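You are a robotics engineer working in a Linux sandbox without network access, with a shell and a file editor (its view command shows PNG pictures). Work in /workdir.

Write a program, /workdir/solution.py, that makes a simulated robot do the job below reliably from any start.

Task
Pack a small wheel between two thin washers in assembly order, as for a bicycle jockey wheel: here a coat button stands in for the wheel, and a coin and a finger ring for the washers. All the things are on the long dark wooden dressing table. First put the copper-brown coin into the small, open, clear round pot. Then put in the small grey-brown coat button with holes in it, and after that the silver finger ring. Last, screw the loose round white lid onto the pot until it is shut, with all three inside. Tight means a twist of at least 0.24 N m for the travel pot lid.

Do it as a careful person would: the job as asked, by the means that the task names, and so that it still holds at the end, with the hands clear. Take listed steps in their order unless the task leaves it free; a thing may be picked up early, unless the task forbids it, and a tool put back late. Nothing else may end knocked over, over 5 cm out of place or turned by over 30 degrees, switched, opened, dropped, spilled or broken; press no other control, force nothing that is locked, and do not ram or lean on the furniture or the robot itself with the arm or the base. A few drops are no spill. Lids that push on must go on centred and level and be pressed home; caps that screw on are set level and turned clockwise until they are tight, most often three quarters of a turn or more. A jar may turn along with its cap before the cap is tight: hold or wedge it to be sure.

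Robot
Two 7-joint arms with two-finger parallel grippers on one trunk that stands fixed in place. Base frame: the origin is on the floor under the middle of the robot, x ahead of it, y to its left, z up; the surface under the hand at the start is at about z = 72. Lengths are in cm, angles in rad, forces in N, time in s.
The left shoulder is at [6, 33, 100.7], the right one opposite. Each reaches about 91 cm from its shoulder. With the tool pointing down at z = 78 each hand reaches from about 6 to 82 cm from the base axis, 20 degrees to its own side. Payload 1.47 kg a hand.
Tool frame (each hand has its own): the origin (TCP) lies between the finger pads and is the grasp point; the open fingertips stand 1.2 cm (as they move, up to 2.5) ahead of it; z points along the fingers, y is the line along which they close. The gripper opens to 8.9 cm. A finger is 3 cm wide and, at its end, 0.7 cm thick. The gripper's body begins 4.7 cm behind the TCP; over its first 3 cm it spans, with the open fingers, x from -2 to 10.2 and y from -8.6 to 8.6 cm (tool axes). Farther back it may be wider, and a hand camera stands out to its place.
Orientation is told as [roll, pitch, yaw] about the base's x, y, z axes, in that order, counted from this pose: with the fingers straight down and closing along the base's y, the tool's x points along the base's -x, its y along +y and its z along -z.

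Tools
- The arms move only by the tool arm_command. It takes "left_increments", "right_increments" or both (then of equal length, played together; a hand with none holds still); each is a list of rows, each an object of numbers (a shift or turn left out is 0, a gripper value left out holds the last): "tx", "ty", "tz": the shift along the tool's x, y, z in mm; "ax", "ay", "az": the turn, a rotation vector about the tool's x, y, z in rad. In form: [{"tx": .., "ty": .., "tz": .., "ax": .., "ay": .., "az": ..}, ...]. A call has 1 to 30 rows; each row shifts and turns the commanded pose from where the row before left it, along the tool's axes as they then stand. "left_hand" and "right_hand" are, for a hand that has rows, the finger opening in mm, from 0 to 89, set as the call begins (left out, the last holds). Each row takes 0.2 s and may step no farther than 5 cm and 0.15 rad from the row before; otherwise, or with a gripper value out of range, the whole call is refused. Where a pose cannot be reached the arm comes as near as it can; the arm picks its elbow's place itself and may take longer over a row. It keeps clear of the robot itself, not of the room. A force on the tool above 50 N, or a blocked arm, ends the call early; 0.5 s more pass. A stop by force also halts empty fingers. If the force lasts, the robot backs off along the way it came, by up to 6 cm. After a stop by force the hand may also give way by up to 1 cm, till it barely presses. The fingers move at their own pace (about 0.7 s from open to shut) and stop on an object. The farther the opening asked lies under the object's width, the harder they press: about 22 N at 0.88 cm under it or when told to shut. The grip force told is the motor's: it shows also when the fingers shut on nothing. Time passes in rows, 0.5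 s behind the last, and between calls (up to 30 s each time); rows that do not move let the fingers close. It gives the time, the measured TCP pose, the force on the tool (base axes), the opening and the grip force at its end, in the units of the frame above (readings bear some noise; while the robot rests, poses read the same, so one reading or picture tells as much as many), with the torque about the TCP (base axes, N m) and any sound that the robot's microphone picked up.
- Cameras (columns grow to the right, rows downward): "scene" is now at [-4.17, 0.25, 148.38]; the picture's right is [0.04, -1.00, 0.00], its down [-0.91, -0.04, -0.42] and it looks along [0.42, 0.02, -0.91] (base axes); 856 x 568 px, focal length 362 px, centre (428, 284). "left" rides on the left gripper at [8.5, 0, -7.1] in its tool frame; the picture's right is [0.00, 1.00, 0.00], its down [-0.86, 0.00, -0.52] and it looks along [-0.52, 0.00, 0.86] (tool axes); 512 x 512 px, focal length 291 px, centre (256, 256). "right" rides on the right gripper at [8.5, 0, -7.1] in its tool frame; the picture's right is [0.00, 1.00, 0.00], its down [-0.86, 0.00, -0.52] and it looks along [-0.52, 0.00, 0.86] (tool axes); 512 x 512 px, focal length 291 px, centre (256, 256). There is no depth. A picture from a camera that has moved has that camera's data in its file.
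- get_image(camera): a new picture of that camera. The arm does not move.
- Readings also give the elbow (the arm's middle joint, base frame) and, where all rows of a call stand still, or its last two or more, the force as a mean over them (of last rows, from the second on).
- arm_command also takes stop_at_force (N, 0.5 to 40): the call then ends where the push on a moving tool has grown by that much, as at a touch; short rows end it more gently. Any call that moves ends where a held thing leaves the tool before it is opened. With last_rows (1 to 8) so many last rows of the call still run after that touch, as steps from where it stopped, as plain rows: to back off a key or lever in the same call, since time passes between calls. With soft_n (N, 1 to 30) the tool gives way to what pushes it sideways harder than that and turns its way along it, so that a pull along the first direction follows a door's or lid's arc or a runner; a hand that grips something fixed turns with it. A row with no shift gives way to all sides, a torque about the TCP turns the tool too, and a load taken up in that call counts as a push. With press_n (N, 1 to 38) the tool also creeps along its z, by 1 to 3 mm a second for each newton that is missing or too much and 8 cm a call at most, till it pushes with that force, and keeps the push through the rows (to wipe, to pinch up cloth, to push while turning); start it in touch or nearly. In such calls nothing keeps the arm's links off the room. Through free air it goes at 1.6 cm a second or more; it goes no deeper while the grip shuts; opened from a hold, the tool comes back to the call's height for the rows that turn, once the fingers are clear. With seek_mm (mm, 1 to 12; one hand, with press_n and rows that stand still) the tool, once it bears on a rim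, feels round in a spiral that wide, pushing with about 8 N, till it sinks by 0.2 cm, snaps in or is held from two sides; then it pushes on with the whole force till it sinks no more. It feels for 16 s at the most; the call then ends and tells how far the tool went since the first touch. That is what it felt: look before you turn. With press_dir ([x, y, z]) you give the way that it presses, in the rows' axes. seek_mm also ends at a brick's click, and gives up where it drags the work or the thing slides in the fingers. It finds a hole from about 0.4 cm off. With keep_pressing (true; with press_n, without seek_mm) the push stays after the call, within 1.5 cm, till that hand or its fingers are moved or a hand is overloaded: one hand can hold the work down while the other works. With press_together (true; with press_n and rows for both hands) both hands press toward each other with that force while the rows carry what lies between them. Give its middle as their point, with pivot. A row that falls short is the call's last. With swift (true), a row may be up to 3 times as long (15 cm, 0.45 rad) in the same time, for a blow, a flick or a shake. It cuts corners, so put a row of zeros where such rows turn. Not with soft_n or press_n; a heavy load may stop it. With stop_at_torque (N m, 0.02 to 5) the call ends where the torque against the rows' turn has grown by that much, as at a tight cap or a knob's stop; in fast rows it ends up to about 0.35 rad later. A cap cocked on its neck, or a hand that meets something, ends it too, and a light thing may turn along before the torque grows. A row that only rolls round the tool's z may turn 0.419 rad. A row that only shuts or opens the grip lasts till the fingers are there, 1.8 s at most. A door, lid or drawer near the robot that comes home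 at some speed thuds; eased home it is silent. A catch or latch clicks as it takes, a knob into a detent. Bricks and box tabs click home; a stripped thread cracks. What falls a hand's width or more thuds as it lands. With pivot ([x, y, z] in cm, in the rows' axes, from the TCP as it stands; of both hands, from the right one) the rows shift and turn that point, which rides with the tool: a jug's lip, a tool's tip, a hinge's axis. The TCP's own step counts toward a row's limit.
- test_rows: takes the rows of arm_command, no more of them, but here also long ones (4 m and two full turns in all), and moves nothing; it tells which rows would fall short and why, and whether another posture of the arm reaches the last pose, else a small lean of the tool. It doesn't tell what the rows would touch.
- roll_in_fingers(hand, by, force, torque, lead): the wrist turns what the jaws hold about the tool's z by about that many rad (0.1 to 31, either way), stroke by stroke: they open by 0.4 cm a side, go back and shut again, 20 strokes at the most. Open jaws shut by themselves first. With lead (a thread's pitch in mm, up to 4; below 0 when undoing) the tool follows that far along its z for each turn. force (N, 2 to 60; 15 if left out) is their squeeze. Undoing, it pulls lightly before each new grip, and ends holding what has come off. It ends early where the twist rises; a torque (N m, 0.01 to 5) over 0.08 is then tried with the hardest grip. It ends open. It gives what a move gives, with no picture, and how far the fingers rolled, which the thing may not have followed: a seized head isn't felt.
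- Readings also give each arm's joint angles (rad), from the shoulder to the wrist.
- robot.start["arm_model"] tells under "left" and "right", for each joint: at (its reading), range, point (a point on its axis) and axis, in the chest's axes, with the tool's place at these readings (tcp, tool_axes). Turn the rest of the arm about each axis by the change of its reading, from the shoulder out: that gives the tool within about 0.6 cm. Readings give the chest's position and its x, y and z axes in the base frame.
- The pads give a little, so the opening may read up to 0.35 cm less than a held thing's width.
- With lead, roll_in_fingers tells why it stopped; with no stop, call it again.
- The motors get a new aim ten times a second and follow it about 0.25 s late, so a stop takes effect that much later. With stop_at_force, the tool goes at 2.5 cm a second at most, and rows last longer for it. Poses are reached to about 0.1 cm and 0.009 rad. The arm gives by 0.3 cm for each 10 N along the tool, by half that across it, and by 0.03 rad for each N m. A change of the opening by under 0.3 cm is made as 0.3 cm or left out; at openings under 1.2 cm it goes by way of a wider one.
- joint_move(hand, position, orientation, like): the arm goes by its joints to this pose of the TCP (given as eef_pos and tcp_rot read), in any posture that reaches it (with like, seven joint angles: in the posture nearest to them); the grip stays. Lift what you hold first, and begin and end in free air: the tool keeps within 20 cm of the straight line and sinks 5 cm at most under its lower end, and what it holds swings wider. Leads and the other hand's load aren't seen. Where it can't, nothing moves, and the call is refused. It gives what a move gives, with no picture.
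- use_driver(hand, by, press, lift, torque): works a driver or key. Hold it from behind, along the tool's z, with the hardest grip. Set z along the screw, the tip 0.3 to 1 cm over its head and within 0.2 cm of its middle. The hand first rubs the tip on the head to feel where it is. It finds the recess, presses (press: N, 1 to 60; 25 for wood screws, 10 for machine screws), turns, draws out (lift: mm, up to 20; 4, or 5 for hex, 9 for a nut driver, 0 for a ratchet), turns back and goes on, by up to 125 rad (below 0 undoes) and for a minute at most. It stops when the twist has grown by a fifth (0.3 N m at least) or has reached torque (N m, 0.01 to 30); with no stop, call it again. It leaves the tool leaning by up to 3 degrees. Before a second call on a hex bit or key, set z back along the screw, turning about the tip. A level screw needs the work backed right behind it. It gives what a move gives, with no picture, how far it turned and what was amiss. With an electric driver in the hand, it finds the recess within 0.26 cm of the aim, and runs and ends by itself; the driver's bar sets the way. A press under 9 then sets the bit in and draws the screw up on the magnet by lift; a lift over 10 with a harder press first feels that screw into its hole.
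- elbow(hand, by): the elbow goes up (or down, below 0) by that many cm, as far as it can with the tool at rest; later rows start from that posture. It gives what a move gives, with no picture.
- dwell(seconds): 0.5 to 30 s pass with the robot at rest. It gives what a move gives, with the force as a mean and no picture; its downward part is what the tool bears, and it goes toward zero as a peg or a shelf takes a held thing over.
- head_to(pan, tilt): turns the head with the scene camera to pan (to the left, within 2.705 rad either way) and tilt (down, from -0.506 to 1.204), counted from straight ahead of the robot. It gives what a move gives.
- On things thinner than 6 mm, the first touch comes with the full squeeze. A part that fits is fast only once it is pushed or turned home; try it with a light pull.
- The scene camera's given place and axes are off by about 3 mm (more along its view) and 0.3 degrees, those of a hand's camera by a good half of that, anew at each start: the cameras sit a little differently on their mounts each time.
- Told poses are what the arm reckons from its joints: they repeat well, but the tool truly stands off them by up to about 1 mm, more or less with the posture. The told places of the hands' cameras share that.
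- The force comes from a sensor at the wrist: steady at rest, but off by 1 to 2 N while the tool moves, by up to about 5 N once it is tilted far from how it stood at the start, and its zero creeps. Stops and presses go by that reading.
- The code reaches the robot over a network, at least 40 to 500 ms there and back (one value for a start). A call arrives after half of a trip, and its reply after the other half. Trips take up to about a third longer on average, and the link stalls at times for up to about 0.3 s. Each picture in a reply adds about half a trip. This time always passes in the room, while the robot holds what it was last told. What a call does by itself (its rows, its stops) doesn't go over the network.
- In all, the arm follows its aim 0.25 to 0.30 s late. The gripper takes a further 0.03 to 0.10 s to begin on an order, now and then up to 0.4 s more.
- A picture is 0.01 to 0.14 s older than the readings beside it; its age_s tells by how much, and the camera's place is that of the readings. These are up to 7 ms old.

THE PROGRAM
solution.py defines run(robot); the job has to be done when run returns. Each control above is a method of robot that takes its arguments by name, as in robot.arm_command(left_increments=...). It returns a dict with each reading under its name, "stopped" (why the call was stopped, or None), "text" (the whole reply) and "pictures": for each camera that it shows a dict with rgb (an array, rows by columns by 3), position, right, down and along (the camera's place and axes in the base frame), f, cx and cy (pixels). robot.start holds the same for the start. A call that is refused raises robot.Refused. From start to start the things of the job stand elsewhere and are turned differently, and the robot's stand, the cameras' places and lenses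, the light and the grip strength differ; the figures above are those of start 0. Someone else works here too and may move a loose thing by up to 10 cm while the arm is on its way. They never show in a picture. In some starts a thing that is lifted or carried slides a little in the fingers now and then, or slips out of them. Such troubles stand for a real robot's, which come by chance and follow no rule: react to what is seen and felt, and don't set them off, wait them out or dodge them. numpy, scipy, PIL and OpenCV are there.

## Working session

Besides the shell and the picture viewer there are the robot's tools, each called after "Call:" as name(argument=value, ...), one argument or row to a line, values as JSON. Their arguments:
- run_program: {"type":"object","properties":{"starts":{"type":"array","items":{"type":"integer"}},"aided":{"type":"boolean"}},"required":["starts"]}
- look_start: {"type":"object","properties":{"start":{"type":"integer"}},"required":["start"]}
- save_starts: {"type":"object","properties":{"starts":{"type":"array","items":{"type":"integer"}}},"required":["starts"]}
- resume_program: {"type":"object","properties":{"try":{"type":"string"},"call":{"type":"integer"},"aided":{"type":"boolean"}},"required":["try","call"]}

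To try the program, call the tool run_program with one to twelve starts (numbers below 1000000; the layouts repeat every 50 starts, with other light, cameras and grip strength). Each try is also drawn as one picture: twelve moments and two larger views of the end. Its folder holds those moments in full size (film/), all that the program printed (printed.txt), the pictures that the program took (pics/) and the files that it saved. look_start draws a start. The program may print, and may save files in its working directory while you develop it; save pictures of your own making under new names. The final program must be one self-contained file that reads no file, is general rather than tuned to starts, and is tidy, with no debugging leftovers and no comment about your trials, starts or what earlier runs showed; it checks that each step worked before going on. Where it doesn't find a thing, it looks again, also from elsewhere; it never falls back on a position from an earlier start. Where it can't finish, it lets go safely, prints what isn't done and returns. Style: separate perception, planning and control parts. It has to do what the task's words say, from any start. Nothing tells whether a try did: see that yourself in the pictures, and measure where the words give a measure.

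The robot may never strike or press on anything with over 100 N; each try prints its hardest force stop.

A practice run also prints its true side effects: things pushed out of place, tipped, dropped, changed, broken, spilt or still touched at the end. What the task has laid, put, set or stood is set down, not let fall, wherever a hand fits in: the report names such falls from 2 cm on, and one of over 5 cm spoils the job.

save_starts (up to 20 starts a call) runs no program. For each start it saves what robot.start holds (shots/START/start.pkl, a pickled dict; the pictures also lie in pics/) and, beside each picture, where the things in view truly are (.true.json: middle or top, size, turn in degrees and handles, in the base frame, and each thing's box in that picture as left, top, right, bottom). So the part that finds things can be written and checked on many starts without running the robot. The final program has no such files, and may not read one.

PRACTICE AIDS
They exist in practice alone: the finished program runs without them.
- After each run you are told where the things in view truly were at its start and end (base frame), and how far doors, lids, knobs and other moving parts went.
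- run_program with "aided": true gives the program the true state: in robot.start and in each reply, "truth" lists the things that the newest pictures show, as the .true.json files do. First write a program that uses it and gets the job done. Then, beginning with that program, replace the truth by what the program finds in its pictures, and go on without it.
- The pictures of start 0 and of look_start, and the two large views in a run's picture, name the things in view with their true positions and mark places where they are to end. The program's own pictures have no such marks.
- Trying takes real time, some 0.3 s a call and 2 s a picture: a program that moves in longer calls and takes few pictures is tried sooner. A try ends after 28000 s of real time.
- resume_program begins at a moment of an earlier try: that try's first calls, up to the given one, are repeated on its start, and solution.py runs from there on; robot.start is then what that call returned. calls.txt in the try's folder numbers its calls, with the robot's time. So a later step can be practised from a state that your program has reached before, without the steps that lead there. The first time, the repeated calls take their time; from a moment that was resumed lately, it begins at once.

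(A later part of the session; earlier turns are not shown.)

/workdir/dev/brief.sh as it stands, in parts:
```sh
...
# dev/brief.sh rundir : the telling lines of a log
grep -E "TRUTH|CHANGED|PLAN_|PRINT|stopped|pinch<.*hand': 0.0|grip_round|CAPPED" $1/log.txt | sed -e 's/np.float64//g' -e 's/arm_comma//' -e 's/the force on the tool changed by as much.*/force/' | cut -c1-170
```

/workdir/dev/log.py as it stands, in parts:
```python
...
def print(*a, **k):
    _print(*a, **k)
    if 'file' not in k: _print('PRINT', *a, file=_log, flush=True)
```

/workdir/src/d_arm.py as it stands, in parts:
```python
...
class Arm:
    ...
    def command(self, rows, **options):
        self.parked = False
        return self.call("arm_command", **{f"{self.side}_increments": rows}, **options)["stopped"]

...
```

Call:
run_program(
  starts=[68,70,72,73,77,79,80,81,82,83],
  aided=true,
)

```text
start 68: the program ran to its end; ended at 305 s after 192 calls; force stops 0; side effects: none; picture: runs/028_start68/film.png
truly, at the start (base frame, cm): coin middle [52.0, 18.0, 72.1], turned -90.0 degrees; travel pot middle [47.3, 1.3, 75.1], turned -176.0 degrees; coat button middle [48.9, -6.1, 72.2], turned -104.0 degrees; finger ring middle [51.0, -18.3, 72.1], turned 139.0 degrees; travel pot lid middle [60.0, -8.0, 72.7], turned -90.0 degrees; toner cap middle [73.8, -21.6, 84.4], turned -40.0 degrees; coral lip tint cap middle [75.0, -13.7, 80.4], turned -78.0 degrees; toner bottle middle [73.8, -21.6, 79.0], turned -40.0 degrees; sun cream tube middle [76.2, -18.1, 77.9], turned 105.0 degrees; coral lip tint middle [75.0, -13.7, 75.8], turned -78.0 degrees; eye cream jar lid middle [75.6, -26.3, 76.2], turned -90.0 degrees; violet perfume cap middle [79.0, -21.3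, 78.8], turned -40.0 degrees; serum cap middle [80.7, -14.3, 81.0], turned -160.0 degrees; eye cream jar middle [75.6, -26.3, 74.5], turned -90.0 degrees; sun cream tube cap middle [76.2, -18.1, 73.3], turned 105.0 degrees; baby oil cap middle [82.4, -26.7, 83.7], turned -82.0 degrees
truly, at the end (base frame, cm): travel pot middle [47.2, 1.3, 75.1], turned -176.0 degrees; television power button middle [68.1, -58.0, 75.9], slid to -0.0 (shut 0.0, open 0.2); toner cap middle [73.8, -21.6, 84.4], turned -40.0 degrees; cotton pad box middle [64.2, -64.9, 77.5], turned -90.0 degrees; cloudy pouch middle [75.0, -47.5, 72.6]; powder compact lid middle [76.3, -33.7, 73.9], turned to -0.0 degrees (shut 0.0, open 110.0); eye cream jar lid middle [75.6, -26.3, 76.2], turned -90.0 degrees; toner bottle middle [73.8, -21.6, 79.0], turned -40.0 degrees; powder compact middle [76.4, -33.7, 72.9], turned -90.0 degrees; eye cream jar middle [75.6, -26.3, 74.5], turned -90.0 degrees; emery board middle [78.2, -38.9, 72.5], turned 0.0 degrees; television remote middle [79.5, 48.5, 72.8], turned -90.0 degrees; baby oil cap middle [82.4, -26.7, 83.7], turned -82.0 degrees; sponge middle [75.0, 60.0, 73.6]; sun cream tube middle [76.2, -18.1, 77.9], turned 105.0 degrees; plastic basket middle [51.0, -76.7, 77.4], turned -103.0 degrees
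truly, parts that move: television power button slides from 0 (shut) to 2 (open) mm: -0 at the start, -0 to -0 on the way, -0 at the end; powder compact lid turns from 0 (shut) to 110 (open) degrees: -0 at the start, -0 to -0 on the way, -0 at the end; top chest drawer slides from 0 (shut) to 328 (open) mm: 0 at the start, 0 to 0 on the way, 0 at the end; middle chest drawer slides from 0 (shut) to 328 (open) mm: 0 at the start, 0 to 0 on the way, 0 at the end
The coin is in the pot.
The button is in the pot.
The ring is in the pot.
The lid is on: it went round by 251 degrees and took 0.40 N m.
The job is done.

start 70: the program ran to its end; ended at 341 s after 241 calls; force stops 0; side effects: none; picture: runs/028_start70/film.png
truly, at the start (base frame, cm): coin middle [52.0, 13.0, 72.1], turned -90.0 degrees; travel pot middle [52.1, 20.6, 75.1], turned -107.0 degrees; coat button middle [48.7, -11.7, 72.2], turned 104.0 degrees; finger ring middle [50.2, -22.0, 72.1], turned -73.0 degrees; travel pot lid middle [60.0, -13.0, 72.7], turned -90.0 degrees; toner cap middle [73.8, -26.6, 84.4], turned -40.0 degrees; coral lip tint cap middle [75.0, -18.7, 80.4], turned -78.0 degrees; toner bottle middle [73.8, -26.6, 79.0], turned -40.0 degrees; powder brush middle [72.3, -1.7, 73.2], turned -32.0 degrees; coral lip tint middle [75.0, -18.7, 75.8], turned -78.0 degrees; sun cream tube middle [76.2, -23.1, 77.9], turned 105.0 degrees; serum cap middle [80.7, -19.3, 81.0], turned -160.0 degrees; violet perfume cap middle [79.0, -26.3, 78.8], turned -40.0 degrees; sun cream tube cap middle [76.2, -23.1, 73.3], turned 105.0 degrees; eye cream jar lid middle [75.6, -31.3, 76.2], turned -90.0 degrees
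truly, at the end (base frame, cm): travel pot middle [52.0, 20.7, 75.1], turned -108.0 degrees; travel pot lid middle [52.0, 20.7, 77.8], turned 9.0 degrees; toner cap middle [73.8, -26.6, 84.4], turned -40.0 degrees; toner bottle middle [73.8, -26.6, 79.0], turned -40.0 degrees; eye cream jar lid middle [75.6, -31.3, 76.2], turned -90.0 degrees; powder compact lid middle [76.3, -38.7, 73.9], turned to -0.0 degrees (shut 0.0, open 110.0); eye cream jar middle [75.6, -31.3, 74.5], turned -90.0 degrees; television power button middle [68.1, -63.0, 75.9], slid to -0.0 (shut 0.0, open 0.2); powder compact middle [76.4, -38.7, 72.9], turned -90.0 degrees; cloudy pouch middle [75.0, -52.5, 72.6]; sun cream tube middle [76.2, -23.1, 77.9], turned 105.0 degrees; sponge middle [75.0, 55.0, 73.6]; coral lip tint cap middle [75.0, -18.7, 80.4], turned -78.0 degrees; emery board middle [78.2, -43.9, 72.5], turned 0.0 degrees; cotton pad box middle [64.2, -69.9, 77.5], turned -90.0 degrees; violet perfume cap middle [79.0, -26.3, 78.8], turned -40.0 degrees
truly, parts that move: powder compact lid turns from 0 (shut) to 110 (open) degrees: -0 at the start, -0 to -0 on the way, -0 at the end; television power button slides from 0 (shut) to 2 (open) mm: -0 at the start, -0 to -0 on the way, -0 at the end; top chest drawer slides from 0 (shut) to 328 (open) mm: 0 at the start, 0 to 0 on the way, 0 at the end; channel down button slides from 0 (shut) to 2 (open) mm: -0 at the start, -0 to -0 on the way, -0 at the end; hair dryer switch slides from 0 (shut) to 14 (open) mm: -0 at the start, -0 to -0 on the way, -0 at the end; middle chest drawer slides from 0 (shut) to 328 (open) mm: 0 at the start, 0 to 0 on the way, 0 at the end; channel up button slides from 0 (shut) to 2 (open) mm: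 -0 at the start, -0 to -0 on the way, -0 at the end; standby button slides from 0 (shut) to 2 (open) mm: -0 at the start, -0 to -0 on the way, -0 at the end
The coin is in the pot.
Setback in the step 'put the button into the pot': the left arm did not arrive (stopped in row 3 (left hand): the held thing left the tool)
The button is in the pot.
The ring is in the pot.
The lid is on: it went round by 250 degrees and took 0.39 N m.
The job is done.

start 72: the program ran to its end; ended at 428 s after 343 calls; force stops 0; side effects: none; picture: runs/028_start72/film.png
truly, at the start (base frame, cm): coin middle [52.0, 13.0, 72.1], turned -90.0 degrees; travel pot middle [62.6, 14.8, 75.1], turned 70.0 degrees; coat button middle [50.0, -10.0, 72.2], turned -90.0 degrees; finger ring middle [53.6, -21.0, 72.1], turned 89.0 degrees; travel pot lid middle [60.0, -13.0, 72.7], turned -90.0 degrees; toner cap middle [73.8, -26.6, 84.4], turned -40.0 degrees; coral lip tint cap middle [75.0, -18.7, 80.4], turned -78.0 degrees; toner bottle middle [73.8, -26.6, 79.0], turned -40.0 degrees
truly, at the end (base frame, cm): travel pot middle [62.6, 14.3, 75.1], turned 69.0 degrees; toner cap middle [73.8, -26.6, 84.4], turned -40.0 degrees; travel pot lid middle [62.6, 14.3, 77.8], turned 8.0 degrees; toner bottle middle [73.8, -26.6, 79.0], turned -40.0 degrees; eye cream jar lid middle [75.6, -31.3, 76.2], turned -90.0 degrees; powder compact lid middle [76.3, -38.7, 73.9], turned to -0.0 degrees (shut 0.0, open 110.0); television power button middle [68.1, -63.0, 75.9], slid to -0.0 (shut 0.0, open 0.2); eye cream jar middle [75.6, -31.3, 74.5], turned -90.0 degrees; powder compact middle [76.4, -38.7, 72.9], turned -90.0 degrees; cloudy pouch middle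 [75.0, -52.5, 72.6]; sponge middle [75.0, 55.0, 73.6]; sun cream tube middle [76.2, -23.1, 77.9], turned 105.0 degrees; coral lip tint cap middle [75.0, -18.7, 80.4], turned -78.0 degrees; emery board middle [78.2, -43.9, 72.5], turned 0.0 degrees; cotton pad box middle [64.2, -69.9, 77.5], turned -90.0 degrees; violet perfume cap middle [79.0, -26.3, 78.8], turned -40.0 degrees
truly, parts that move: powder compact lid turns from 0 (shut) to 110 (open) degrees: -0 at the start, -0 to -0 on the way, -0 at the end; television power button slides from 0 (shut) to 2 (open) mm: -0 at the start, -0 to -0 on the way, -0 at the end; top chest drawer slides from 0 (shut) to 328 (open) mm: 0 at the start, 0 to 0 on the way, 0 at the end; hair dryer switch slides from 0 (shut) to 14 (open) mm: -0 at the start, -0 to -0 on the way, -0 at the end; middle chest drawer slides from 0 (shut) to 328 (open) mm: 0 at the start, 0 to 0 on the way, 0 at the end; channel down button slides from 0 (shut) to 2 (open) mm: -0 at the start, -0 to -0 on the way, -0 at the end; channel up button slides from 0 (shut) to 2 (open) mm: -0 at the start, -0 to -0 on the way, -0 at the end; standby button slides from 0 (shut) to 2 (open) mm: -0 at the start, -0 to -0 on the way, -0 at the end
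The coin is in the pot.
Setback in the step 'put the button into the pot': the fingers have missed the button
Setback in the step 'put the button into the pot': the button is 7.2 cm from where it was
Setback in the step 'put the button into the pot': the left arm did not arrive (stopped in row 5 (left hand): the held thing left the tool)
The button is in the pot.
Setback in the step 'put the ring into the pot': the left arm did not arrive (stopped in row 8 (left hand): the held thing left the tool)
Setback in the step 'put the ring into the pot': the left arm did not arrive (stopped in row 5 (left hand): the held thing left the tool)
The ring is in the pot.
The lid is on: it went round by 250 degrees and took 0.39 N m.
The job is done.

start 73: the program ran to its end; ended at 262 s after 199 calls; force stops 0; side effects: none; picture: runs/028_start73/film.png
truly, at the start (base frame, cm): coin middle [48.8, 12.7, 72.1], turned 92.0 degrees; travel pot middle [57.3, 9.7, 75.1], turned 49.0 degrees; coat button middle [48.2, -9.2, 72.2], turned 45.0 degrees; finger ring middle [49.2, -20.1, 72.1], turned -180.0 degrees; travel pot lid middle [55.0, -13.0, 72.7], turned -90.0 degrees; toner cap middle [68.8, -26.6, 84.4], turned -40.0 degrees; coral lip tint cap middle [70.0, -18.7, 80.4], turned -78.0 degrees; toner bottle middle [68.8, -26.6, 79.0], turned -40.0 degrees; sun cream tube middle [71.2, -23.1, 77.9], turned 105.0 degrees; coral lip tint middle [70.0, -18.7, 75.8], turned -78.0 degrees; serum cap middle [75.7, -19.3, 81.0], turned -160.0 degrees; powder brush middle [67.3, -1.7, 73.2], turned -32.0 degrees; violet perfume cap middle [74.0, -26.3, 78.8], turned -40.0 degrees; eye cream jar lid middle [70.6, -31.3, 76.2], turned -90.0 degrees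; sun cream tube cap middle [71.2, -23.1, 73.3], turned 105.0 degrees; serum bottle middle [75.7, -19.3, 77.2], turned -160.0 degrees
truly, at the end (base frame, cm): coin middle [56.5, 9.8, 72.5], turned 102.0 degrees; travel pot middle [57.3, 9.7, 75.1], turned 49.0 degrees; toner cap middle [68.8, -26.6, 84.4], turned -40.0 degrees; toner bottle middle [68.8, -26.6, 79.0], turned -40.0 degrees; eye cream jar lid middle [70.6, -31.3, 76.2], turned -90.0 degrees; powder compact lid middle [71.3, -38.7, 73.9], turned to -0.0 degrees (shut 0.0, open 110.0); eye cream jar middle [70.6, -31.3, 74.5], turned -90.0 degrees; powder compact middle [71.4, -38.7, 72.9], turned -90.0 degrees; channel down button middle [72.5, 43.5, 73.7], slid to -0.0 (shut 0.0, open 0.2); television power button middle [63.1, -63.0, 75.9], slid to -0.0 (shut 0.0, open 0.2); cloudy pouch middle [70.0, -52.5, 72.6]; baby oil cap middle [77.4, -31.7, 83.7], turned -82.0 degrees; sun cream tube middle [71.2, -23.1, 77.9], turned 105.0 degrees; emery board middle [73.2, -43.9, 72.5], turned 0.0 degrees; violet perfume cap middle [74.0, -26.3, 78.8], turned -40.0 degrees; sponge middle [70.0, 55.0, 73.6]
truly, parts that move: channel down button slides from 0 (shut) to 2 (open) mm: -0 at the start, -0 to -0 on the way, -0 at the end; channel up button slides from 0 (shut) to 2 (open) mm: -0 at the start, -0 to -0 on the way, -0 at the end; powder compact lid turns from 0 (shut) to 110 (open) degrees: -0 at the start, -0 to -0 on the way, -0 at the end; top chest drawer slides from 0 (shut) to 328 (open) mm: 0 at the start, 0 to 0 on the way, 0 at the end; hair dryer switch slides from 0 (shut) to 14 (open) mm: -0 at the start, -0 to -0 on the way, -0 at the end; middle chest drawer slides from 0 (shut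) to 328 (open) mm: 0 at the start, 0 to 0 on the way, 0 at the end; television power button slides from 0 (shut) to 2 (open) mm: -0 at the start, -0 to -0 on the way, -0 at the end
The coin is in the pot.
The button is in the pot.
The ring is in the pot.
The lid is on: it went round by 251 degrees and took 0.43 N m.
The job is done.

start 77: the program ran to its end; ended at 309 s after 238 calls; force stops 0; side effects: none; picture: runs/028_start77/film.png
truly, at the start (base frame, cm): coin middle [47.0, 18.0, 72.1], turned -90.0 degrees; travel pot middle [52.6, 24.8, 75.1], turned -162.0 degrees; coat button middle [47.1, -5.4, 72.2], turned -18.0 degrees; finger ring middle [47.0, -17.0, 72.1], turned -90.0 degrees; travel pot lid middle [55.0, -8.0, 72.7], turned -90.0 degrees; toner cap middle [68.8, -21.6, 84.4], turned -40.0 degrees; coral lip tint cap middle [70.0, -13.7, 80.4], turned -78.0 degrees; toner bottle middle [68.8, -21.6, 79.0], turned -40.0 degrees; sun cream tube middle [71.2, -18.1, 77.9], turned 105.0 degrees; coral lip tint middle [70.0, -13.7, 75.8], turned -78.0 degrees; serum cap middle [75.7, -14.3, 81.0], turned -160.0 degrees; powder brush middle [67.3, 3.3, 73.2], turned -32.0 degrees; violet perfume cap middle [74.0, -21.3, 78.8], turned -40.0 degrees; eye cream jar lid middle [70.6, -26.3, 76.2], turned -90.0 degrees; sun cream tube cap middle [71.2, -18.1, 73.3], turned 105.0 degrees; serum bottle middle [75.7, -14.3, 77.2], turned -160.0 degrees
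truly, at the end (base frame, cm): coin middle [52.6, 24.2, 72.5], turned -45.0 degrees; travel pot middle [52.5, 24.9, 75.1], turned -163.0 degrees; coat button middle [52.0, 26.0, 72.7], turned 108.0 degrees; travel pot lid middle [52.5, 24.9, 77.8], turned 12.0 degrees; television power button middle [63.1, -58.0, 75.9], slid to -0.0 (shut 0.0, open 0.2); toner cap middle [68.8, -21.6, 84.4], turned -40.0 degrees; cotton pad box middle [59.2, -64.9, 77.5], turned -90.0 degrees; powder compact lid middle [71.3, -33.7, 73.9], turned to -0.0 degrees (shut 0.0, open 110.0); cloudy pouch middle [70.0, -47.5, 72.6]; eye cream jar lid middle [70.6, -26.3, 76.2], turned -90.0 degrees; powder compact middle [71.4, -33.7, 72.9], turned -90.0 degrees; toner bottle middle [68.8, -21.6, 79.0], turned -40.0 degrees; channel down button middle [72.5, 48.5, 73.7], slid to -0.0 (shut 0.0, open 0.2); eye cream jar middle [70.6, -26.3, 74.5], turned -90.0 degrees; emery board middle [73.2, -38.9, 72.5], turned 0.0 degrees; baby oil cap middle [77.4, -26.7, 83.7], turned -82.0 degrees
truly, parts that move: channel down button slides from 0 (shut) to 2 (open) mm: -0 at the start, -0 to -0 on the way, -0 at the end; channel up button slides from 0 (shut) to 2 (open) mm: -0 at the start, -0 to -0 on the way, -0 at the end; television power button slides from 0 (shut) to 2 (open) mm: -0 at the start, -0 to -0 on the way, -0 at the end; powder compact lid turns from 0 (shut) to 110 (open) degrees: -0 at the start, -0 to -0 on the way, -0 at the end; hair dryer switch slides from 0 (shut) to 14 (open) mm: -0 at the start, -0 to -0 on the way, -0 at the end; top chest drawer slides from 0 (shut) to 328 (open) mm: 0 at the start, 0 to 0 on the way, 0 at the end; standby button slides from 0 (shut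) to 2 (open) mm: -0 at the start, -0 to -0 on the way, -0 at the end; middle chest drawer slides from 0 (shut) to 328 (open) mm: 0 at the start, 0 to 0 on the way, 0 at the end
The coin is in the pot.
The button is in the pot.
Setback in the step 'put the ring into the pot': the fingers have missed the ring
Setback in the step 'put the ring into the pot': the ring is 9.8 cm from where it was
The ring is in the pot.
The lid is on: it went round by 250 degrees and took 0.39 N m.
The job is done.

start 79: the program ran to its end; ended at 269 s after 202 calls; force stops 0; side effects: none; picture: runs/028_start79/film.png
truly, at the start (base frame, cm): coin middle [57.0, 18.0, 72.1], turned -90.0 degrees; travel pot middle [57.1, -11.7, 75.1], turned 48.0 degrees; coat button middle [53.8, -3.3, 72.2], turned 99.0 degrees; finger ring middle [57.7, -18.2, 72.1], turned -172.0 degrees; travel pot lid middle [65.0, -8.0, 72.7], turned -90.0 degrees; toner cap middle [78.8, -21.6, 84.4], turned -40.0 degrees
truly, at the end (base frame, cm): coin middle [56.8, -11.2, 72.5], turned -144.0 degrees; travel pot middle [57.1, -11.6, 75.1], turned 48.0 degrees; travel pot lid middle [57.1, -11.6, 77.8], turned 9.0 degrees; television power button middle [73.1, -58.0, 75.9], slid to -0.0 (shut 0.0, open 0.2); cotton pad box middle [69.2, -64.9, 77.5], turned -90.0 degrees; toner cap middle [78.8, -21.6, 84.4], turned -40.0 degrees; cloudy pouch middle [80.0, -47.5, 72.6]; toner bottle middle [78.8, -21.6, 79.0], turned -40.0 degrees; powder compact lid middle [81.3, -33.7, 73.9], turned to -0.0 degrees (shut 0.0, open 110.0); eye cream jar lid middle [80.6, -26.3, 76.2], turned -90.0 degrees; powder compact middle [81.4, -33.7, 72.9], turned -90.0 degrees; eye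 cream jar middle [80.6, -26.3, 74.5], turned -90.0 degrees; plastic basket middle [56.0, -76.7, 77.4], turned -103.0 degrees; baby shoe middle [58.2, -77.0, 77.4]; emery board middle [83.2, -38.9, 72.5], turned 0.0 degrees; sponge middle [80.0, 60.0, 73.6]
truly, parts that move: television power button slides from 0 (shut) to 2 (open) mm: -0 at the start, -0 to -0 on the way, -0 at the end; powder compact lid turns from 0 (shut) to 110 (open) degrees: -0 at the start, -0 to -0 on the way, -0 at the end; top chest drawer slides from 0 (shut) to 328 (open) mm: 0 at the start, 0 to 0 on the way, 0 at the end; hair dryer switch slides from 0 (shut) to 14 (open) mm: -0 at the start, -0 to -0 on the way, -0 at the end; middle chest drawer slides from 0 (shut) to 328 (open) mm: 0 at the start, 0 to 0 on the way, 0 at the end
The coin is in the pot.
The button is in the pot.
The ring is in the pot.
The lid is on: it went round by 250 degrees and took 0.40 N m.
The job is done.

start 80: the program ran to its end; ended at 259 s after 209 calls; force stops 0; side effects: none; picture: runs/028_start80/film.png
truly, at the start (base frame, cm): coin middle [52.0, 23.0, 72.1], turned -90.0 degrees; travel pot middle [62.6, 16.8, 75.1], turned 135.0 degrees; coat button middle [50.4, 1.1, 72.2], turned 103.0 degrees; finger ring middle [51.0, -11.9, 72.1], turned 90.0 degrees; toner cap middle [73.8, -16.6, 84.4], turned -40.0 degrees; travel pot lid middle [60.0, -3.0, 72.7], turned -90.0 degrees; coral lip tint cap middle [75.0, -8.7, 80.4], turned -78.0 degrees; toner bottle middle [73.8, -16.6, 79.0], turned -40.0 degrees; sun cream tube middle [76.2, -13.1, 77.9], turned 105.0 degrees; eye cream jar lid middle [75.6, -21.3, 76.2], turned -90.0 degrees; coral lip tint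 middle [75.0, -8.7, 75.8], turned -78.0 degrees; serum cap middle [80.7, -9.3, 81.0], turned -160.0 degrees; baby oil cap middle [82.4, -21.7, 83.7], turned -82.0 degrees; eye cream jar middle [75.6, -21.3, 74.5], turned -90.0 degrees; sun cream tube cap middle [76.2, -13.1, 73.3], turned 105.0 degrees
truly, at the end (base frame, cm): travel pot middle [62.6, 17.0, 75.1], turned 132.0 degrees; television power button middle [68.1, -53.0, 75.9], slid to -0.0 (shut 0.0, open 0.2); cotton pad box middle [64.2, -59.9, 77.5], turned -90.0 degrees; baby shoe middle [54.1, -66.2, 77.4]; travel pot lid middle [62.6, 17.0, 77.8], turned 6.0 degrees; cloudy pouch middle [75.0, -42.5, 72.6]; plastic basket middle [51.0, -71.7, 77.4], turned -103.0 degrees; toner cap middle [73.8, -16.6, 84.4], turned -40.0 degrees; powder compact lid middle [76.4, -28.7, 73.9], turned to -0.0 degrees (shut 0.0, open 110.0); powder compact middle [76.4, -28.7, 72.9], turned -90.0 degrees; emery board middle [78.2, -33.9, 72.5], turned 0.0 degrees; eye cream jar lid middle [75.6, -21.3, 76.2], turned -90.0 degrees; toner bottle middle [73.8, -16.6, 79.0], turned -40.0 degrees; eye cream jar middle [75.6, -21.3, 74.5], turned -90.0 degrees; hair dryer middle [85.8, 34.3, 75.4], turned 90.0 degrees; television remote middle [79.5, 53.5, 72.8], turned -90.0 degrees
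truly, parts that move: television power button slides from 0 (shut) to 2 (open) mm: -0 at the start, -0 to -0 on the way, -0 at the end; powder compact lid turns from 0 (shut) to 110 (open) degrees: -0 at the start, -0 to -0 on the way, -0 at the end; top chest drawer slides from 0 (shut) to 328 (open) mm: 0 at the start, 0 to 0 on the way, 0 at the end; hair dryer switch slides from 0 (shut) to 14 (open) mm: -0 at the start, -0 to -0 on the way, -0 at the end
The coin is in the pot.
The button is in the pot.
The ring is in the pot.
The lid is on: it went round by 251 degrees and took 0.42 N m.
The job is done.

start 81: the program ran to its end; ended at 669 s after 453 calls; force stops 0; side effects: none; picture: runs/028_start81/film.png
truly, at the start (base frame, cm): coin middle [53.6, 14.6, 72.1], turned 22.0 degrees; travel pot middle [57.2, 21.0, 75.1], turned -157.0 degrees; coat button middle [50.4, -8.3, 72.2], turned -122.0 degrees; finger ring middle [53.8, -20.4, 72.1], turned 134.0 degrees; travel pot lid middle [60.0, -13.0, 72.7], turned -90.0 degrees; toner cap middle [73.8, -26.6, 84.4], turned -40.0 degrees; coral lip tint cap middle [75.0, -18.7, 80.4], turned -78.0 degrees; toner bottle middle [73.8, -26.6, 79.0], turned -40.0 degrees; powder brush middle [72.3, -1.7, 73.2], turned -32.0 degrees; coral lip tint middle [75.0, -18.7, 75.8], turned -78.0 degrees; sun cream tube middle [76.2, -23.1, 77.9], turned 105.0 degrees; serum cap middle [80.7, -19.3, 81.0], turned -160.0 degrees
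truly, at the end (base frame, cm): travel pot middle [57.7, 20.2, 75.1], turned -164.0 degrees; travel pot lid middle [57.7, 20.2, 77.8], turned 4.0 degrees; toner cap middle [73.8, -26.6, 84.4], turned -40.0 degrees; toner bottle middle [73.8, -26.6, 79.0], turned -40.0 degrees; eye cream jar lid middle [75.6, -31.3, 76.2], turned -90.0 degrees; powder compact lid middle [76.3, -38.7, 73.9], turned to -0.0 degrees (shut 0.0, open 110.0); eye cream jar middle [75.6, -31.3, 74.5], turned -90.0 degrees; television power button middle [68.1, -63.0, 75.9], slid to -0.0 (shut 0.0, open 0.2); powder compact middle [76.4, -38.7, 72.9], turned -90.0 degrees; cloudy pouch middle [75.0, -52.5, 72.6]; sun cream tube middle [76.2, -23.1, 77.9], turned 105.0 degrees; sponge middle [75.0, 55.0, 73.6]; coral lip tint cap middle [75.0, -18.7, 80.4], turned -78.0 degrees; emery board middle [78.2, -43.9, 72.5], turned 0.0 degrees; cotton pad box middle [64.2, -69.9, 77.5], turned -90.0 degrees; violet perfume cap middle [79.0, -26.3, 78.8], turned -40.0 degrees
truly, parts that move: channel down button slides from 0 (shut) to 2 (open) mm: -0 at the start, -0 to -0 on the way, -0 at the end; channel up button slides from 0 (shut) to 2 (open) mm: -0 at the start, -0 to -0 on the way, -0 at the end; standby button slides from 0 (shut) to 2 (open) mm: -0 at the start, -0 to -0 on the way, -0 at the end; powder compact lid turns from 0 (shut) to 110 (open) degrees: -0 at the start, -0 to -0 on the way, -0 at the end; television power button slides from 0 (shut) to 2 (open) mm: -0 at the start, -0 to -0 on the way, -0 at the end; top chest drawer slides from 0 (shut) to 328 (open) mm: 0 at the start, 0 to 0 on the way, 0 at the end; hair dryer switch slides from 0 (shut) to 14 (open) mm: -0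 at the start, -0 to -0 on the way, -0 at the end; middle chest drawer slides from 0 (shut) to 328 (open) mm: 0 at the start, 0 to 0 on the way, 0 at the end
Setback in the step 'put the coin into the pot': the left arm did not arrive (stopped in row 1 (left hand): the held thing left the tool)
The coin is in the pot.
The button is in the pot.
Setback in the step 'put the ring into the pot': the fingers have missed the ring
Setback in the step 'put the ring into the pot': the fingers did not get down to the table beside the ring
Setback in the step 'put the ring into the pot': the fingers have missed the ring
Setback in the step 'put the ring into the pot': the ring is 6.6 cm from where it was
Setback in the step 'put the ring into the pot': the fingers did not get down to the table beside the ring
Setback in the step 'put the ring into the pot': the left arm did not arrive (stopped in row 4 (left hand): the held thing left the tool)
Setback in the step 'put the ring into the pot': the fingers did not get down to the table beside the ring
Setback in the step 'put the ring into the pot': the fingers did not get down to the table beside the ring
Setback in the step 'put the ring into the pot': the fingers did not get down to the table beside the ring
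Setback in the step 'put the ring into the pot': the fingers did not get down to the table beside the ring
The ring is in the pot.
The lid is on: it went round by 254 degrees and took 0.39 N m.
The job is done.

start 82: the program ran to its end; ended at 287 s after 208 calls; force stops 0; side effects: none; picture: runs/028_start82/film.png
truly, at the start (base frame, cm): coin middle [57.0, 21.1, 72.1], turned 72.0 degrees; travel pot middle [65.7, 23.2, 75.1], turned 115.0 degrees; coat button middle [55.0, 0.0, 72.2], turned -90.0 degrees; finger ring middle [57.0, -13.8, 72.1], turned -164.0 degrees; travel pot lid middle [65.0, -3.0, 72.7], turned -90.0 degrees; toner cap middle [78.8, -16.6, 84.4], turned -40.0 degrees; coral lip tint cap middle [80.0, -8.7, 80.4], turned -78.0 degrees; toner bottle middle [78.8, -16.6, 79.0], turned -40.0 degrees; sun cream tube middle [81.2, -13.1, 77.9], turned 105.0 degrees; coral lip tint middle [80.0, -8.7, 75.8], turned -78.0 degrees; eye cream jar lid middle [80.6, -21.3, 76.2], turned -90.0 degrees
truly, at the end (base frame, cm): travel pot middle [65.8, 22.9, 75.1], turned 103.0 degrees; coat button middle [65.0, 22.1, 72.7], turned -41.0 degrees; travel pot lid middle [65.8, 22.9, 77.8], turned -4.0 degrees; baby shoe middle [59.1, -66.2, 77.4]; cotton pad box middle [69.2, -59.9, 77.5], turned -90.0 degrees; plastic basket middle [56.0, -71.7, 77.4], turned -103.0 degrees; cloudy pouch middle [80.0, -42.5, 72.6]; toner cap middle [78.8, -16.6, 84.4], turned -40.0 degrees; powder compact lid middle [81.4, -28.7, 73.9], turned to -0.0 degrees (shut 0.0, open 110.0); body scrub tube middle [53.8, -78.0, 78.2], turned -171.0 degrees; eye cream jar lid middle [80.6, -21.3, 76.2], turned -90.0 degrees; face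 mist bottle button middle [58.0, -79.9, 84.8], slid to -0.0 (shut 0.0, open 0.5); emery board middle [83.2, -33.9, 72.5], turned 0.0 degrees; face mist bottle cap middle [58.0, -79.9, 84.3], turned 30.0 degrees; toner bottle middle [78.8, -16.6, 79.0], turned -40.0 degrees; channel down button middle [82.5, 53.5, 73.7], slid to -0.0 (shut 0.0, open 0.2)
truly, parts that move: television power button slides from 0 (shut) to 2 (open) mm: -0 at the start, -0 to -0 on the way, -0 at the end; powder compact lid turns from 0 (shut) to 110 (open) degrees: -0 at the start, -0 to -0 on the way, -0 at the end; top chest drawer slides from 0 (shut) to 328 (open) mm: 0 at the start, 0 to 0 on the way, 0 at the end; hair dryer switch slides from 0 (shut) to 14 (open) mm: -0 at the start, -0 to -0 on the way, -0 at the end; middle chest drawer slides from 0 (shut) to 328 (open) mm: 0 at the start, 0 to 0 on the way, 0 at the end; hair mist bottle button slides from 0 (shut) to 5 (open) mm: -0 at the start, -0 to -0 on the way, -0 at the end; face mist bottle button slides from 0 (shut) to 5 (open) mm: -0 at the start, -0 to -0 on the way, -0 at the end; channel down button slides from 0 (shut) to 2 (open) mm: -0 at the start, -0 to -0 on the way, -0 at the end
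The coin is in the pot.
The button is in the pot.
The ring is in the pot.
The lid is on: it went round by 250 degrees and took 0.42 N m.
The job is done.

start 83: the program ran to its end; ended at 343 s after 253 calls; force stops 0; side effects: none; picture: runs/028_start83/film.png
truly, at the start (base frame, cm): coin middle [52.0, 13.0, 72.1], turned -90.0 degrees; travel pot middle [65.6, 15.0, 75.1], turned -85.0 degrees; coat button middle [54.8, -8.5, 72.2], turned 177.0 degrees; finger ring middle [52.7, -20.5, 72.1], turned 125.0 degrees; travel pot lid middle [60.0, -13.0, 72.7], turned -90.0 degrees
truly, at the end (base frame, cm): travel pot middle [65.5, 14.7, 75.1], turned -83.0 degrees; toner cap middle [73.8, -26.6, 84.4], turned -40.0 degrees; toner bottle middle [73.8, -26.6, 79.0], turned -40.0 degrees; eye cream jar lid middle [75.6, -31.3, 76.2], turned -90.0 degrees; travel pot lid middle [65.5, 14.7, 77.8], turned 9.0 degrees; powder compact lid middle [76.3, -38.7, 73.9], turned to -0.0 degrees (shut 0.0, open 110.0); eye cream jar middle [75.6, -31.3, 74.5], turned -90.0 degrees; television power button middle [68.1, -63.0, 75.9], slid to -0.0 (shut 0.0, open 0.2); powder compact middle [76.4, -38.7, 72.9], turned -90.0 degrees; cloudy pouch middle [75.0, -52.5, 72.6]; sun cream tube middle [76.2, -23.1, 77.9], turned 105.0 degrees; sponge middle [75.0, 55.0, 73.6]; coral lip tint cap middle [75.0, -18.7, 80.4], turned -78.0 degrees; emery board middle [78.2, -43.9, 72.5], turned 0.0 degrees; violet perfume cap middle [79.0, -26.3, 78.8], turned -40.0 degrees; cotton pad box middle [64.2, -69.9, 77.5], turned -90.0 degrees
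truly, parts that move: standby button slides from 0 (shut) to 2 (open) mm: -0 at the start, -0 to -0 on the way, -0 at the end; powder compact lid turns from 0 (shut) to 110 (open) degrees: -0 at the start, -0 to -0 on the way, -0 at the end; television power button slides from 0 (shut) to 2 (open) mm: -0 at the start, -0 to -0 on the way, -0 at the end; top chest drawer slides from 0 (shut) to 328 (open) mm: 0 at the start, 0 to 0 on the way, 0 at the end; hair mist bottle button slides from 0 (shut) to 5 (open) mm: -0 at the start, -0 to -0 on the way, -0 at the end; hair dryer switch slides from 0 (shut) to 14 (open) mm: -0 at the start, -0 to -0 on the way, -0 at the end; middle chest drawer slides from 0 (shut) to 328 (open) mm: 0 at the start, 0 to 0 on the way, 0 at the end; channel down button slides from 0 (shut) to 2 (open) mm: -0 at the start, -0 to -0 on the way, -0 at the end
Setback in the step 'put the coin into the pot': the left arm did not arrive (stopped in row 4 (left hand): the held thing left the tool)
The coin is in the pot.
The button is in the pot.
Setback in the step 'put the ring into the pot': the fingers have missed the ring
The ring is in the pot.
The lid is on: it went round by 251 degrees and took 0.40 N m.
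The job is done.
```

```bash
cd /workdir; grep -E "saw ring|GRASP|pinch<|PRINT|TRUTH ring|CAMERA_CORR" runs/028_start81/log.txt | sed -e 's/np.float64//g' -e 's/arm_comma//' -e 's/_pinch2//' -e 's/stopped in row.*//' | awk '/button is in/{f=1} f' | grep -v CAMERA | cut -c1-140 | awk '/saw ring/{last=$0; next} /GRASP/{print last} {print}' | head -110
```

```text
PRINT The button is in the pot.
     saw ring [53.92, -20.31] [0.12, 0.09] 
    GRASP [52.7, -20.43, 74.8] 0.01 [0.885, 0.738, -0.037, 1.859, -0.009, -0.255, 0.037]
178 pinch< l  1 {'left_hand': 13.0} [52.66, -20.4, 81.81] g1.24 F[-0.2, -0.3, 0.0] M0.04  
182 pinch< l  14 {'stop_at_force': 5} [52.74, -20.46, 75.36] g1.24 F[-0.2, -0.3, 0.0] M0.05  
184 pinch< l  10 {'stop_at_force': 2} [52.74, -20.47, 74.89] g1.24 F[-0.1, -0.1, 0.3] M0.04 
185 pinch< l  1  [52.73, -20.47, 74.89] g1.24 F[-0.5, 0.3, 2.0] M0.03  
186 pinch< l  1 {'left_hand': 0.0} [52.82, -20.42, 75.03] g0.0 F[0.1, 0.2, 3.8] M0.07  
188 pinch< l  1 {'left_hand': 13.0} [52.8, -20.4, 75.0] g1.27 F[-0.4, -0.6, -0.2] M0.08  
PRINT Setback in the step 'put the ring into the pot': the fingers have missed the ring
     saw ring [53.32, -20.19] [-0.48, 0.11] 
    GRASP [52.87, -21.33, 74.8] 0.01 [0.237, 0.321, -0.009, 2.723, -0.033, -0.705, 0.005]
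205 pinch< r  1 {'right_hand': 13.0} [52.82, -21.35, 81.8] g1.27 F[0.1, -0.1, 0.0] M0.01  
209 pinch< r  14 {'stop_at_force': 5} [52.94, -21.31, 75.25] g1.27 F[-0.1, -0.3, 0.0] M0.03  
210 pinch< r  10 {'stop_at_force': 2} [52.92, -21.31, 75.04] g1.27 F[-0.1, -0.1, 1.0] M0.01 
211 pinch< r  1  [52.92, -21.31, 75.0] g1.27 F[0.1, -0.2, 2.9] M0.03  
PRINT Setback in the step 'put the ring into the pot': the fingers did not get down to the table beside the ring
     saw ring [53.9, -20.29] [0.1, 0.01] 
    GRASP [52.74, -19.91, 74.8] -0.4 [0.255, 0.852, 0.677, 1.822, 0.244, -0.093, -0.93]
230 pinch< l  1 {'left_hand': 13.0} [52.75, -19.82, 81.76] g1.27 F[-0.1, -0.6, -0.7] M0.03  
   TRUTH ring [53.8, -20.3, 72.1] -> [57.5, -25.9, 72.1] tilt 0
234 pinch< l  14 {'stop_at_force': 5} [52.77, -19.89, 75.39] g1.27 F[0.3, -0.5, -0.8] M0.0  
236 pinch< l  10 {'stop_at_force': 2} [52.77, -19.86, 74.83] g1.27 F[0.0, -0.8, -0.1] M0.04 
237 pinch< l  1  [52.77, -19.86, 74.82] g1.27 F[-0.4, -0.3, 1.5] M0.04  
238 pinch< l  1 {'left_hand': 0.0} [52.79, -19.85, 74.76] g0.0 F[0.1, -0.4, 1.3] M0.03  
239 pinch< l  1 {'left_hand': 13.0} [52.83, -19.82, 74.8] g1.27 F[1.3, 0.4, 1.8] M0.05  
PRINT Setback in the step 'put the ring into the pot': the fingers have missed the ring
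PRINT Setback in the step 'put the ring into the pot': the ring is 6.6 cm from where it was
     saw ring [57.05, -25.64] [-0.45, 0.26] 
    GRASP [56.26, -26.57, 74.8] -0.19 [0.716, 0.401, -0.471, 2.63, 0.199, -0.611, 0.199]
272 pinch< r  1 {'right_hand': 13.0} [56.29, -26.49, 81.8] g1.27 F[-0.4, -0.4, 0.4] M0.04  
275 pinch< r  14 {'stop_at_force': 5} [56.36, -26.5, 75.27] g1.27 F[0.0, -0.5, 0.4] M0.05  
277 pinch< r  10 {'stop_at_force': 2} [56.38, -26.51, 75.05] g1.27 F[-0.1, -0.4, 0.7] M0.05 
278 pinch< r  1  [56.39, -26.51, 75.02] g1.27 F[-0.1, -0.5, 1.7] M0.05  
PRINT Setback in the step 'put the ring into the pot': the fingers did not get down to the table beside the ring
     saw ring [57.59, -25.77] [0.09, 0.13] 
    GRASP [56.5, -26.34, 74.8] 0.41 [1.377, 1.065, -0.639, 1.422, 0.243, 0.112, 0.538]
295 pinch< l  1 {'left_hand': 13.0} [56.5, -26.33, 81.8] g1.27 F[-0.2, -0.7, 0.4] M0.08  
299 pinch< l  14 {'stop_at_force': 5} [56.6, -26.38, 75.27] g1.27 F[-0.2, -0.4, 0.4] M0.07  
301 pinch< l  10 {'stop_at_force': 2} [56.56, -26.39, 74.91] g1.27 F[-0.3, -0.5, 0.8] M0.06 
302 pinch< l  1  [56.56, -26.4, 74.91] g1.27 F[-0.6, 0.1, 2.3] M0.05  
304 pinch< l  1 {'left_hand': 0.0} [56.54, -26.4, 74.96] g0.27 F[-0.9, -0.4, 3.3] M0.1  
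PRINT Setback in the step 'put the ring into the pot': the left arm did not arrive (
     saw ring [57.18, -25.34] [-0.32, 0.36] 
    GRASP [56.09, -25.9, 74.8] -0.59 [-1.805, -0.572, 1.946, 2.311, -1.78, 0.03, 2.599]
356 pinch< r  1 {'right_hand': 13.0} [56.03, -25.89, 81.82] g1.27 F[0.1, -0.3, 0.1] M0.03  
360 pinch< r  14 {'stop_at_force': 5} [56.14, -25.86, 75.28] g1.27 F[-0.1, -0.4, 0.0] M0.04  
362 pinch< r  10 {'stop_at_force': 2} [56.17, -25.98, 75.02] g1.27 F[-0.8, -0.3, 1.9] M0.05 
363 pinch< r  1  [56.19, -25.92, 75.03] g1.27 F[0.0, -0.8, 2.0] M0.01  
PRINT Setback in the step 'put the ring into the pot': the fingers did not get down to the table beside the ring
     saw ring [57.01, -25.59] [-0.49, -0.09] 
    GRASP [57.14, -26.81, 74.8] 0.63 [0.052, 0.255, -0.038, 2.332, 1.756, 0.52, -2.335]
384 pinch< r  1 {'right_hand': 13.0} [57.17, -26.81, 81.8] g1.27 F[-0.1, -0.2, 0.2] M0.01  
388 pinch< r  14 {'stop_at_force': 5} [57.14, -26.88, 75.36] g1.27 F[0.0, -0.2, -0.1] M0.02  
390 pinch< r  10 {'stop_at_force': 2} [57.14, -26.85, 75.05] g1.27 F[-0.2, -0.1, 0.0] M0.0 
391 pinch< r  1  [57.15, -26.84, 75.01] g1.27 F[-0.5, -0.2, 1.7] M0.0  
PRINT Setback in the step 'put the ring into the pot': the fingers did not get down to the table beside the ring
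     saw ring [57.01, -25.29] [-0.49, 0.21] 
    GRASP [56.23, -26.23, 74.8] -0.19 [0.695, 0.4, -0.438, 2.628, 0.222, -0.613, 0.178]
411 pinch< r  1 {'right_hand': 13.0} [56.25, -26.2, 81.8] g1.27 F[-0.1, -0.4, 0.0] M0.04  
415 pinch< r  14 {'stop_at_force': 5} [56.23, -26.28, 75.37] g1.27 F[0.0, -0.5, -0.1] M0.05  
417 pinch< r  10 {'stop_at_force': 2} [56.26, -26.28, 75.02] g1.27 F[0.2, -0.3, 1.2] M0.03 
418 pinch< r  1  [56.19, -26.23, 75.02] g1.27 F[0.6, -0.3, 2.3] M0.04  
PRINT Setback in the step 'put the ring into the pot': the fingers did not get down to the table beside the ring
     saw ring [56.9, -25.41] [-0.5, 0.09] 
    GRASP [56.54, -26.59, 74.8] 0.22 [-0.297, 0.386, 0.241, 2.601, -0.419, -0.611, -0.019]
437 pinch< r  1 {'right_hand': 13.0} [56.49, -26.59, 81.84] g1.27 F[0.0, -0.5, -0.1] M0.05  
440 pinch< r  14 {'stop_at_force': 5} [56.59, -26.63, 75.25] g1.27 F[0.0, -0.1, 0.1] M0.01  
442 pinch< r  10 {'stop_at_force': 2} [56.61, -26.62, 75.06] g1.27 F[-0.2, -0.1, 0.9] M0.0 
443 pinch< r  1  [56.61, -26.62, 75.03] g1.27 F[-0.1, 0.0, 2.4] M0.01  
PRINT Setback in the step 'put the ring into the pot': the fingers did not get down to the table beside the ring
     saw ring [57.45, -25.43] [0.15, 0.07] 
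    GRASP [56.23, -25.52, 74.8] 0.01 [0.871, 0.895, -0.009, 1.55, 0.017, -0.101, -0.005]
460 pinch< l  1 {'left_hand': 13.0} [56.25, -25.41, 81.81] g1.27 F[-0.1, -0.8, -0.5] M0.07  
464 pinch< l  14 {'stop_at_force': 5} [56.24, -25.47, 75.4] g1.27 F[-0.3, -0.6, -0.6] M0.08  
466 pinch< l  10 {'stop_at_force': 2} [56.25, -25.43, 74.87] g1.27 F[0.1, -0.8, 0.0] M0.05 
467 pinch< l  1  [56.25, -25.43, 74.87] g1.27 F[-0.4, -0.3, 1.5] M0.06  
468 pinch< l  1 {'left_hand': 0.0} [56.27, -25.41, 74.83] g0.27 F[0.5, -0.1, 1.7] M0.06  
   TRUTH ring [57.1, -25.6, 72.1] -> [53.9, 16.2, 72.7] tilt 1
   TRUTH ring [53.9, 16.2, 72.7] -> [57.0, 20.9, 78.9] tilt 0
PRINT The ring is in the pot.
   TRUTH ring [57.1, 20.9, 73.2] -> [53.4, 14.5, 73.8] tilt 0
PRINT The lid is on: it went round by 254 degrees and took 0.39 N m.
   TRUTH ring [53.8, 14.5, 73.1] -> [57.7, 20.3, 73.7] tilt 0
PRINT The job is done.
```

```bash
cd /workdir && cat > dev/cal_log.py <<'EOF'
import re,glob,sys,numpy as np
np.set_printoptions(precision=2,suppress=True,linewidth=200)
for f in sorted(glob.glob(f'runs/{sys.argv[1]}/log.txt')):
    C={'l':[],'r':[]}; E={'l':[],'r':[]}; side=None; none={'l':0,'r':0}
    for l in open(f):
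        m=re.search(r' ([lr]) get_image\s+\[.*?, .*?, (.*?)\]',l)
        if m: side=m[1]; z=float(m[2]); near=z<83 and 'line_up' in l
        if 'CAMERA_CORR' in l:
            if 'None' in l: none[side]+=1
            else: C[side].append([float(x) for x in re.search(r'\[(.*)\]',l)[1].split()])
        m=re.search(r'saw (ring|coin|button) \[.*?\] \[(.*), (.*)\]',l)
        if m and near: E[side].append(np.hypot(float(m[2]),float(m[3])))
    print(f[5:-8],*[f"| {s} n{len(C[s])}/{none[s]} med{np.median(C[s],0)[1:] if C[s] else ''} sd{np.std(C[s],0)[1:] if C[s] else ''} e{np.median(E[s]) if E[s] else 0:.2f}" for s in 'lr'])
    if len(sys.argv)>2: print(np.array(C['r'])[:,1:].T)
EOF
python3 dev/cal_log.py '02[68]*'; python3 dev/cal_log.py 028_start81 v; grep -E " r get_image" -A1 runs/028_start81/log.txt | grep PIC | head -8
```

```text
026_start52 | l n17/0 med[-0.09 -0.26] sd[0.02 0.05] e0.07 | r n14/0 med[ 0.   -0.29] sd[0.03 0.04] e0.20
026_start54 | l n25/4 med[-0.07 -0.17] sd[0.03 0.07] e0.05 | r n20/1 med[-0.01  0.34] sd[0.04 0.07] e0.10
026_start55 | l n8/3 med[-0.29 -0.05] sd[0.09 0.05] e0.05 | r n20/0 med[-0.01  0.04] sd[0.03 0.08] e0.03
026_start56 | l n11/0 med[ 0.03 -0.38] sd[0.02 0.03] e0.11 | r n25/1 med[0.09 0.01] sd[0.02 0.08] e0.03
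026_start57 | l n35/1 med[-0.13 -0.1 ] sd[0.03 0.05] e0.13 | r n7/1 med[-0.07 -0.07] sd[0.02 0.1 ] e0.00
026_start61 | l n0/29 med sd e0.18 | r n7/1 med[-0.02 -0.31] sd[0.03 0.12] e0.00
026_start62 | l n19/0 med[-0.09 -0.32] sd[0.02 0.05] e0.13 | r n13/1 med[0.1  0.12] sd[0.03 0.08] e0.12
026_start63 | l n16/7 med[-0.1   0.18] sd[0.02 0.03] e0.14 | r n6/1 med[-0.04  0.04] sd[0.05 0.05] e0.00
026_start64 | l n28/1 med[-0.2  -0.27] sd[0.02 0.04] e0.05 | r n6/1 med[-0.03  0.09] sd[0.03 0.06] e0.00
026_start65 | l n17/0 med[ 0.07 -0.12] sd[0.02 0.03] e0.11 | r n14/0 med[ 0.03 -0.09] sd[0.02 0.07] e0.04
028_start68 | l n7/4 med[-0.07 -0.34] sd[0.02 0.03] e0.01 | r n18/1 med[0.03 0.04] sd[0.02 0.09] e0.09
028_start70 | l n30/0 med[-0.04 -0.54] sd[0.07 0.05] e0.15 | r n8/1 med[-0.01 -0.01] sd[0.02 0.03] e0.00
028_start72 | l n45/4 med[ 0.07 -0.12] sd[0.02 0.04] e0.06 | r n15/0 med[0.05 0.05] sd[0.03 0.03] e0.00
028_start73 | l n17/0 med[ 0.   -0.05] sd[0.02 0.04] e0.06 | r n14/0 med[ 0.11 -0.17] sd[0.02 0.05] e0.08
028_start77 | l n24/1 med[ 0.11 -0.13] sd[0.02 0.03] e0.06 | r n13/1 med[-0.09 -0.05] sd[0.04 0.03] e0.17
028_start79 | l n11/0 med[ 0.04 -0.2 ] sd[0.02 0.04] e0.06 | r n18/1 med[-0.06  0.08] sd[0.01 0.08] e0.04
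028_start80 | l n21/2 med[-0.12  0.02] sd[0.02 0.04] e0.05 | r n2/6 med[-0.03  0.17] sd[0.02 0.01] e0.00
028_start81 | l n46/1 med[-0.15  0.13] sd[0.02 0.07] e0.15 | r n0/39 med sd e0.50
028_start82 | l n23/0 med[-0.13 -0.22] sd[0.03 0.04] e0.03 | r n6/1 med[0.01 0.01] sd[0.03 0.05] e0.00
028_start83 | l n33/0 med[0.01 0.13] sd[0.02 0.05] e0.16 | r n8/0 med[ 0.04 -0.13] sd[0.03 0.03] e0.00
028_start81 | l n46/1 med[-0.15  0.13] sd[0.02 0.07] e0.15 | r n0/39 med sd e0.50
   PIC v00_survey-take_stock
   PIC v02_survey-take_stock
   PIC v11_survey-has_arrived-pack
   PIC v13_survey-has_arrived-pack
   PIC v15_survey-has_arrived-pack
   PIC v17_survey-has_arrived-pack
   PIC v19_survey-has_arrived-pack
   PIC v32_line_up-look_down-inspect_Traceback (most recent call last):
  File "/workdir/dev/cal_log.py", line 14, in <module>
    if len(sys.argv)>2: print(np.array(C['r'])[:,1:].T)
                              ~~~~~~~~~~~~~~~~^^^^^^
IndexError: too many indices for array: array is 1-dimensional, but 2 were indexed
```

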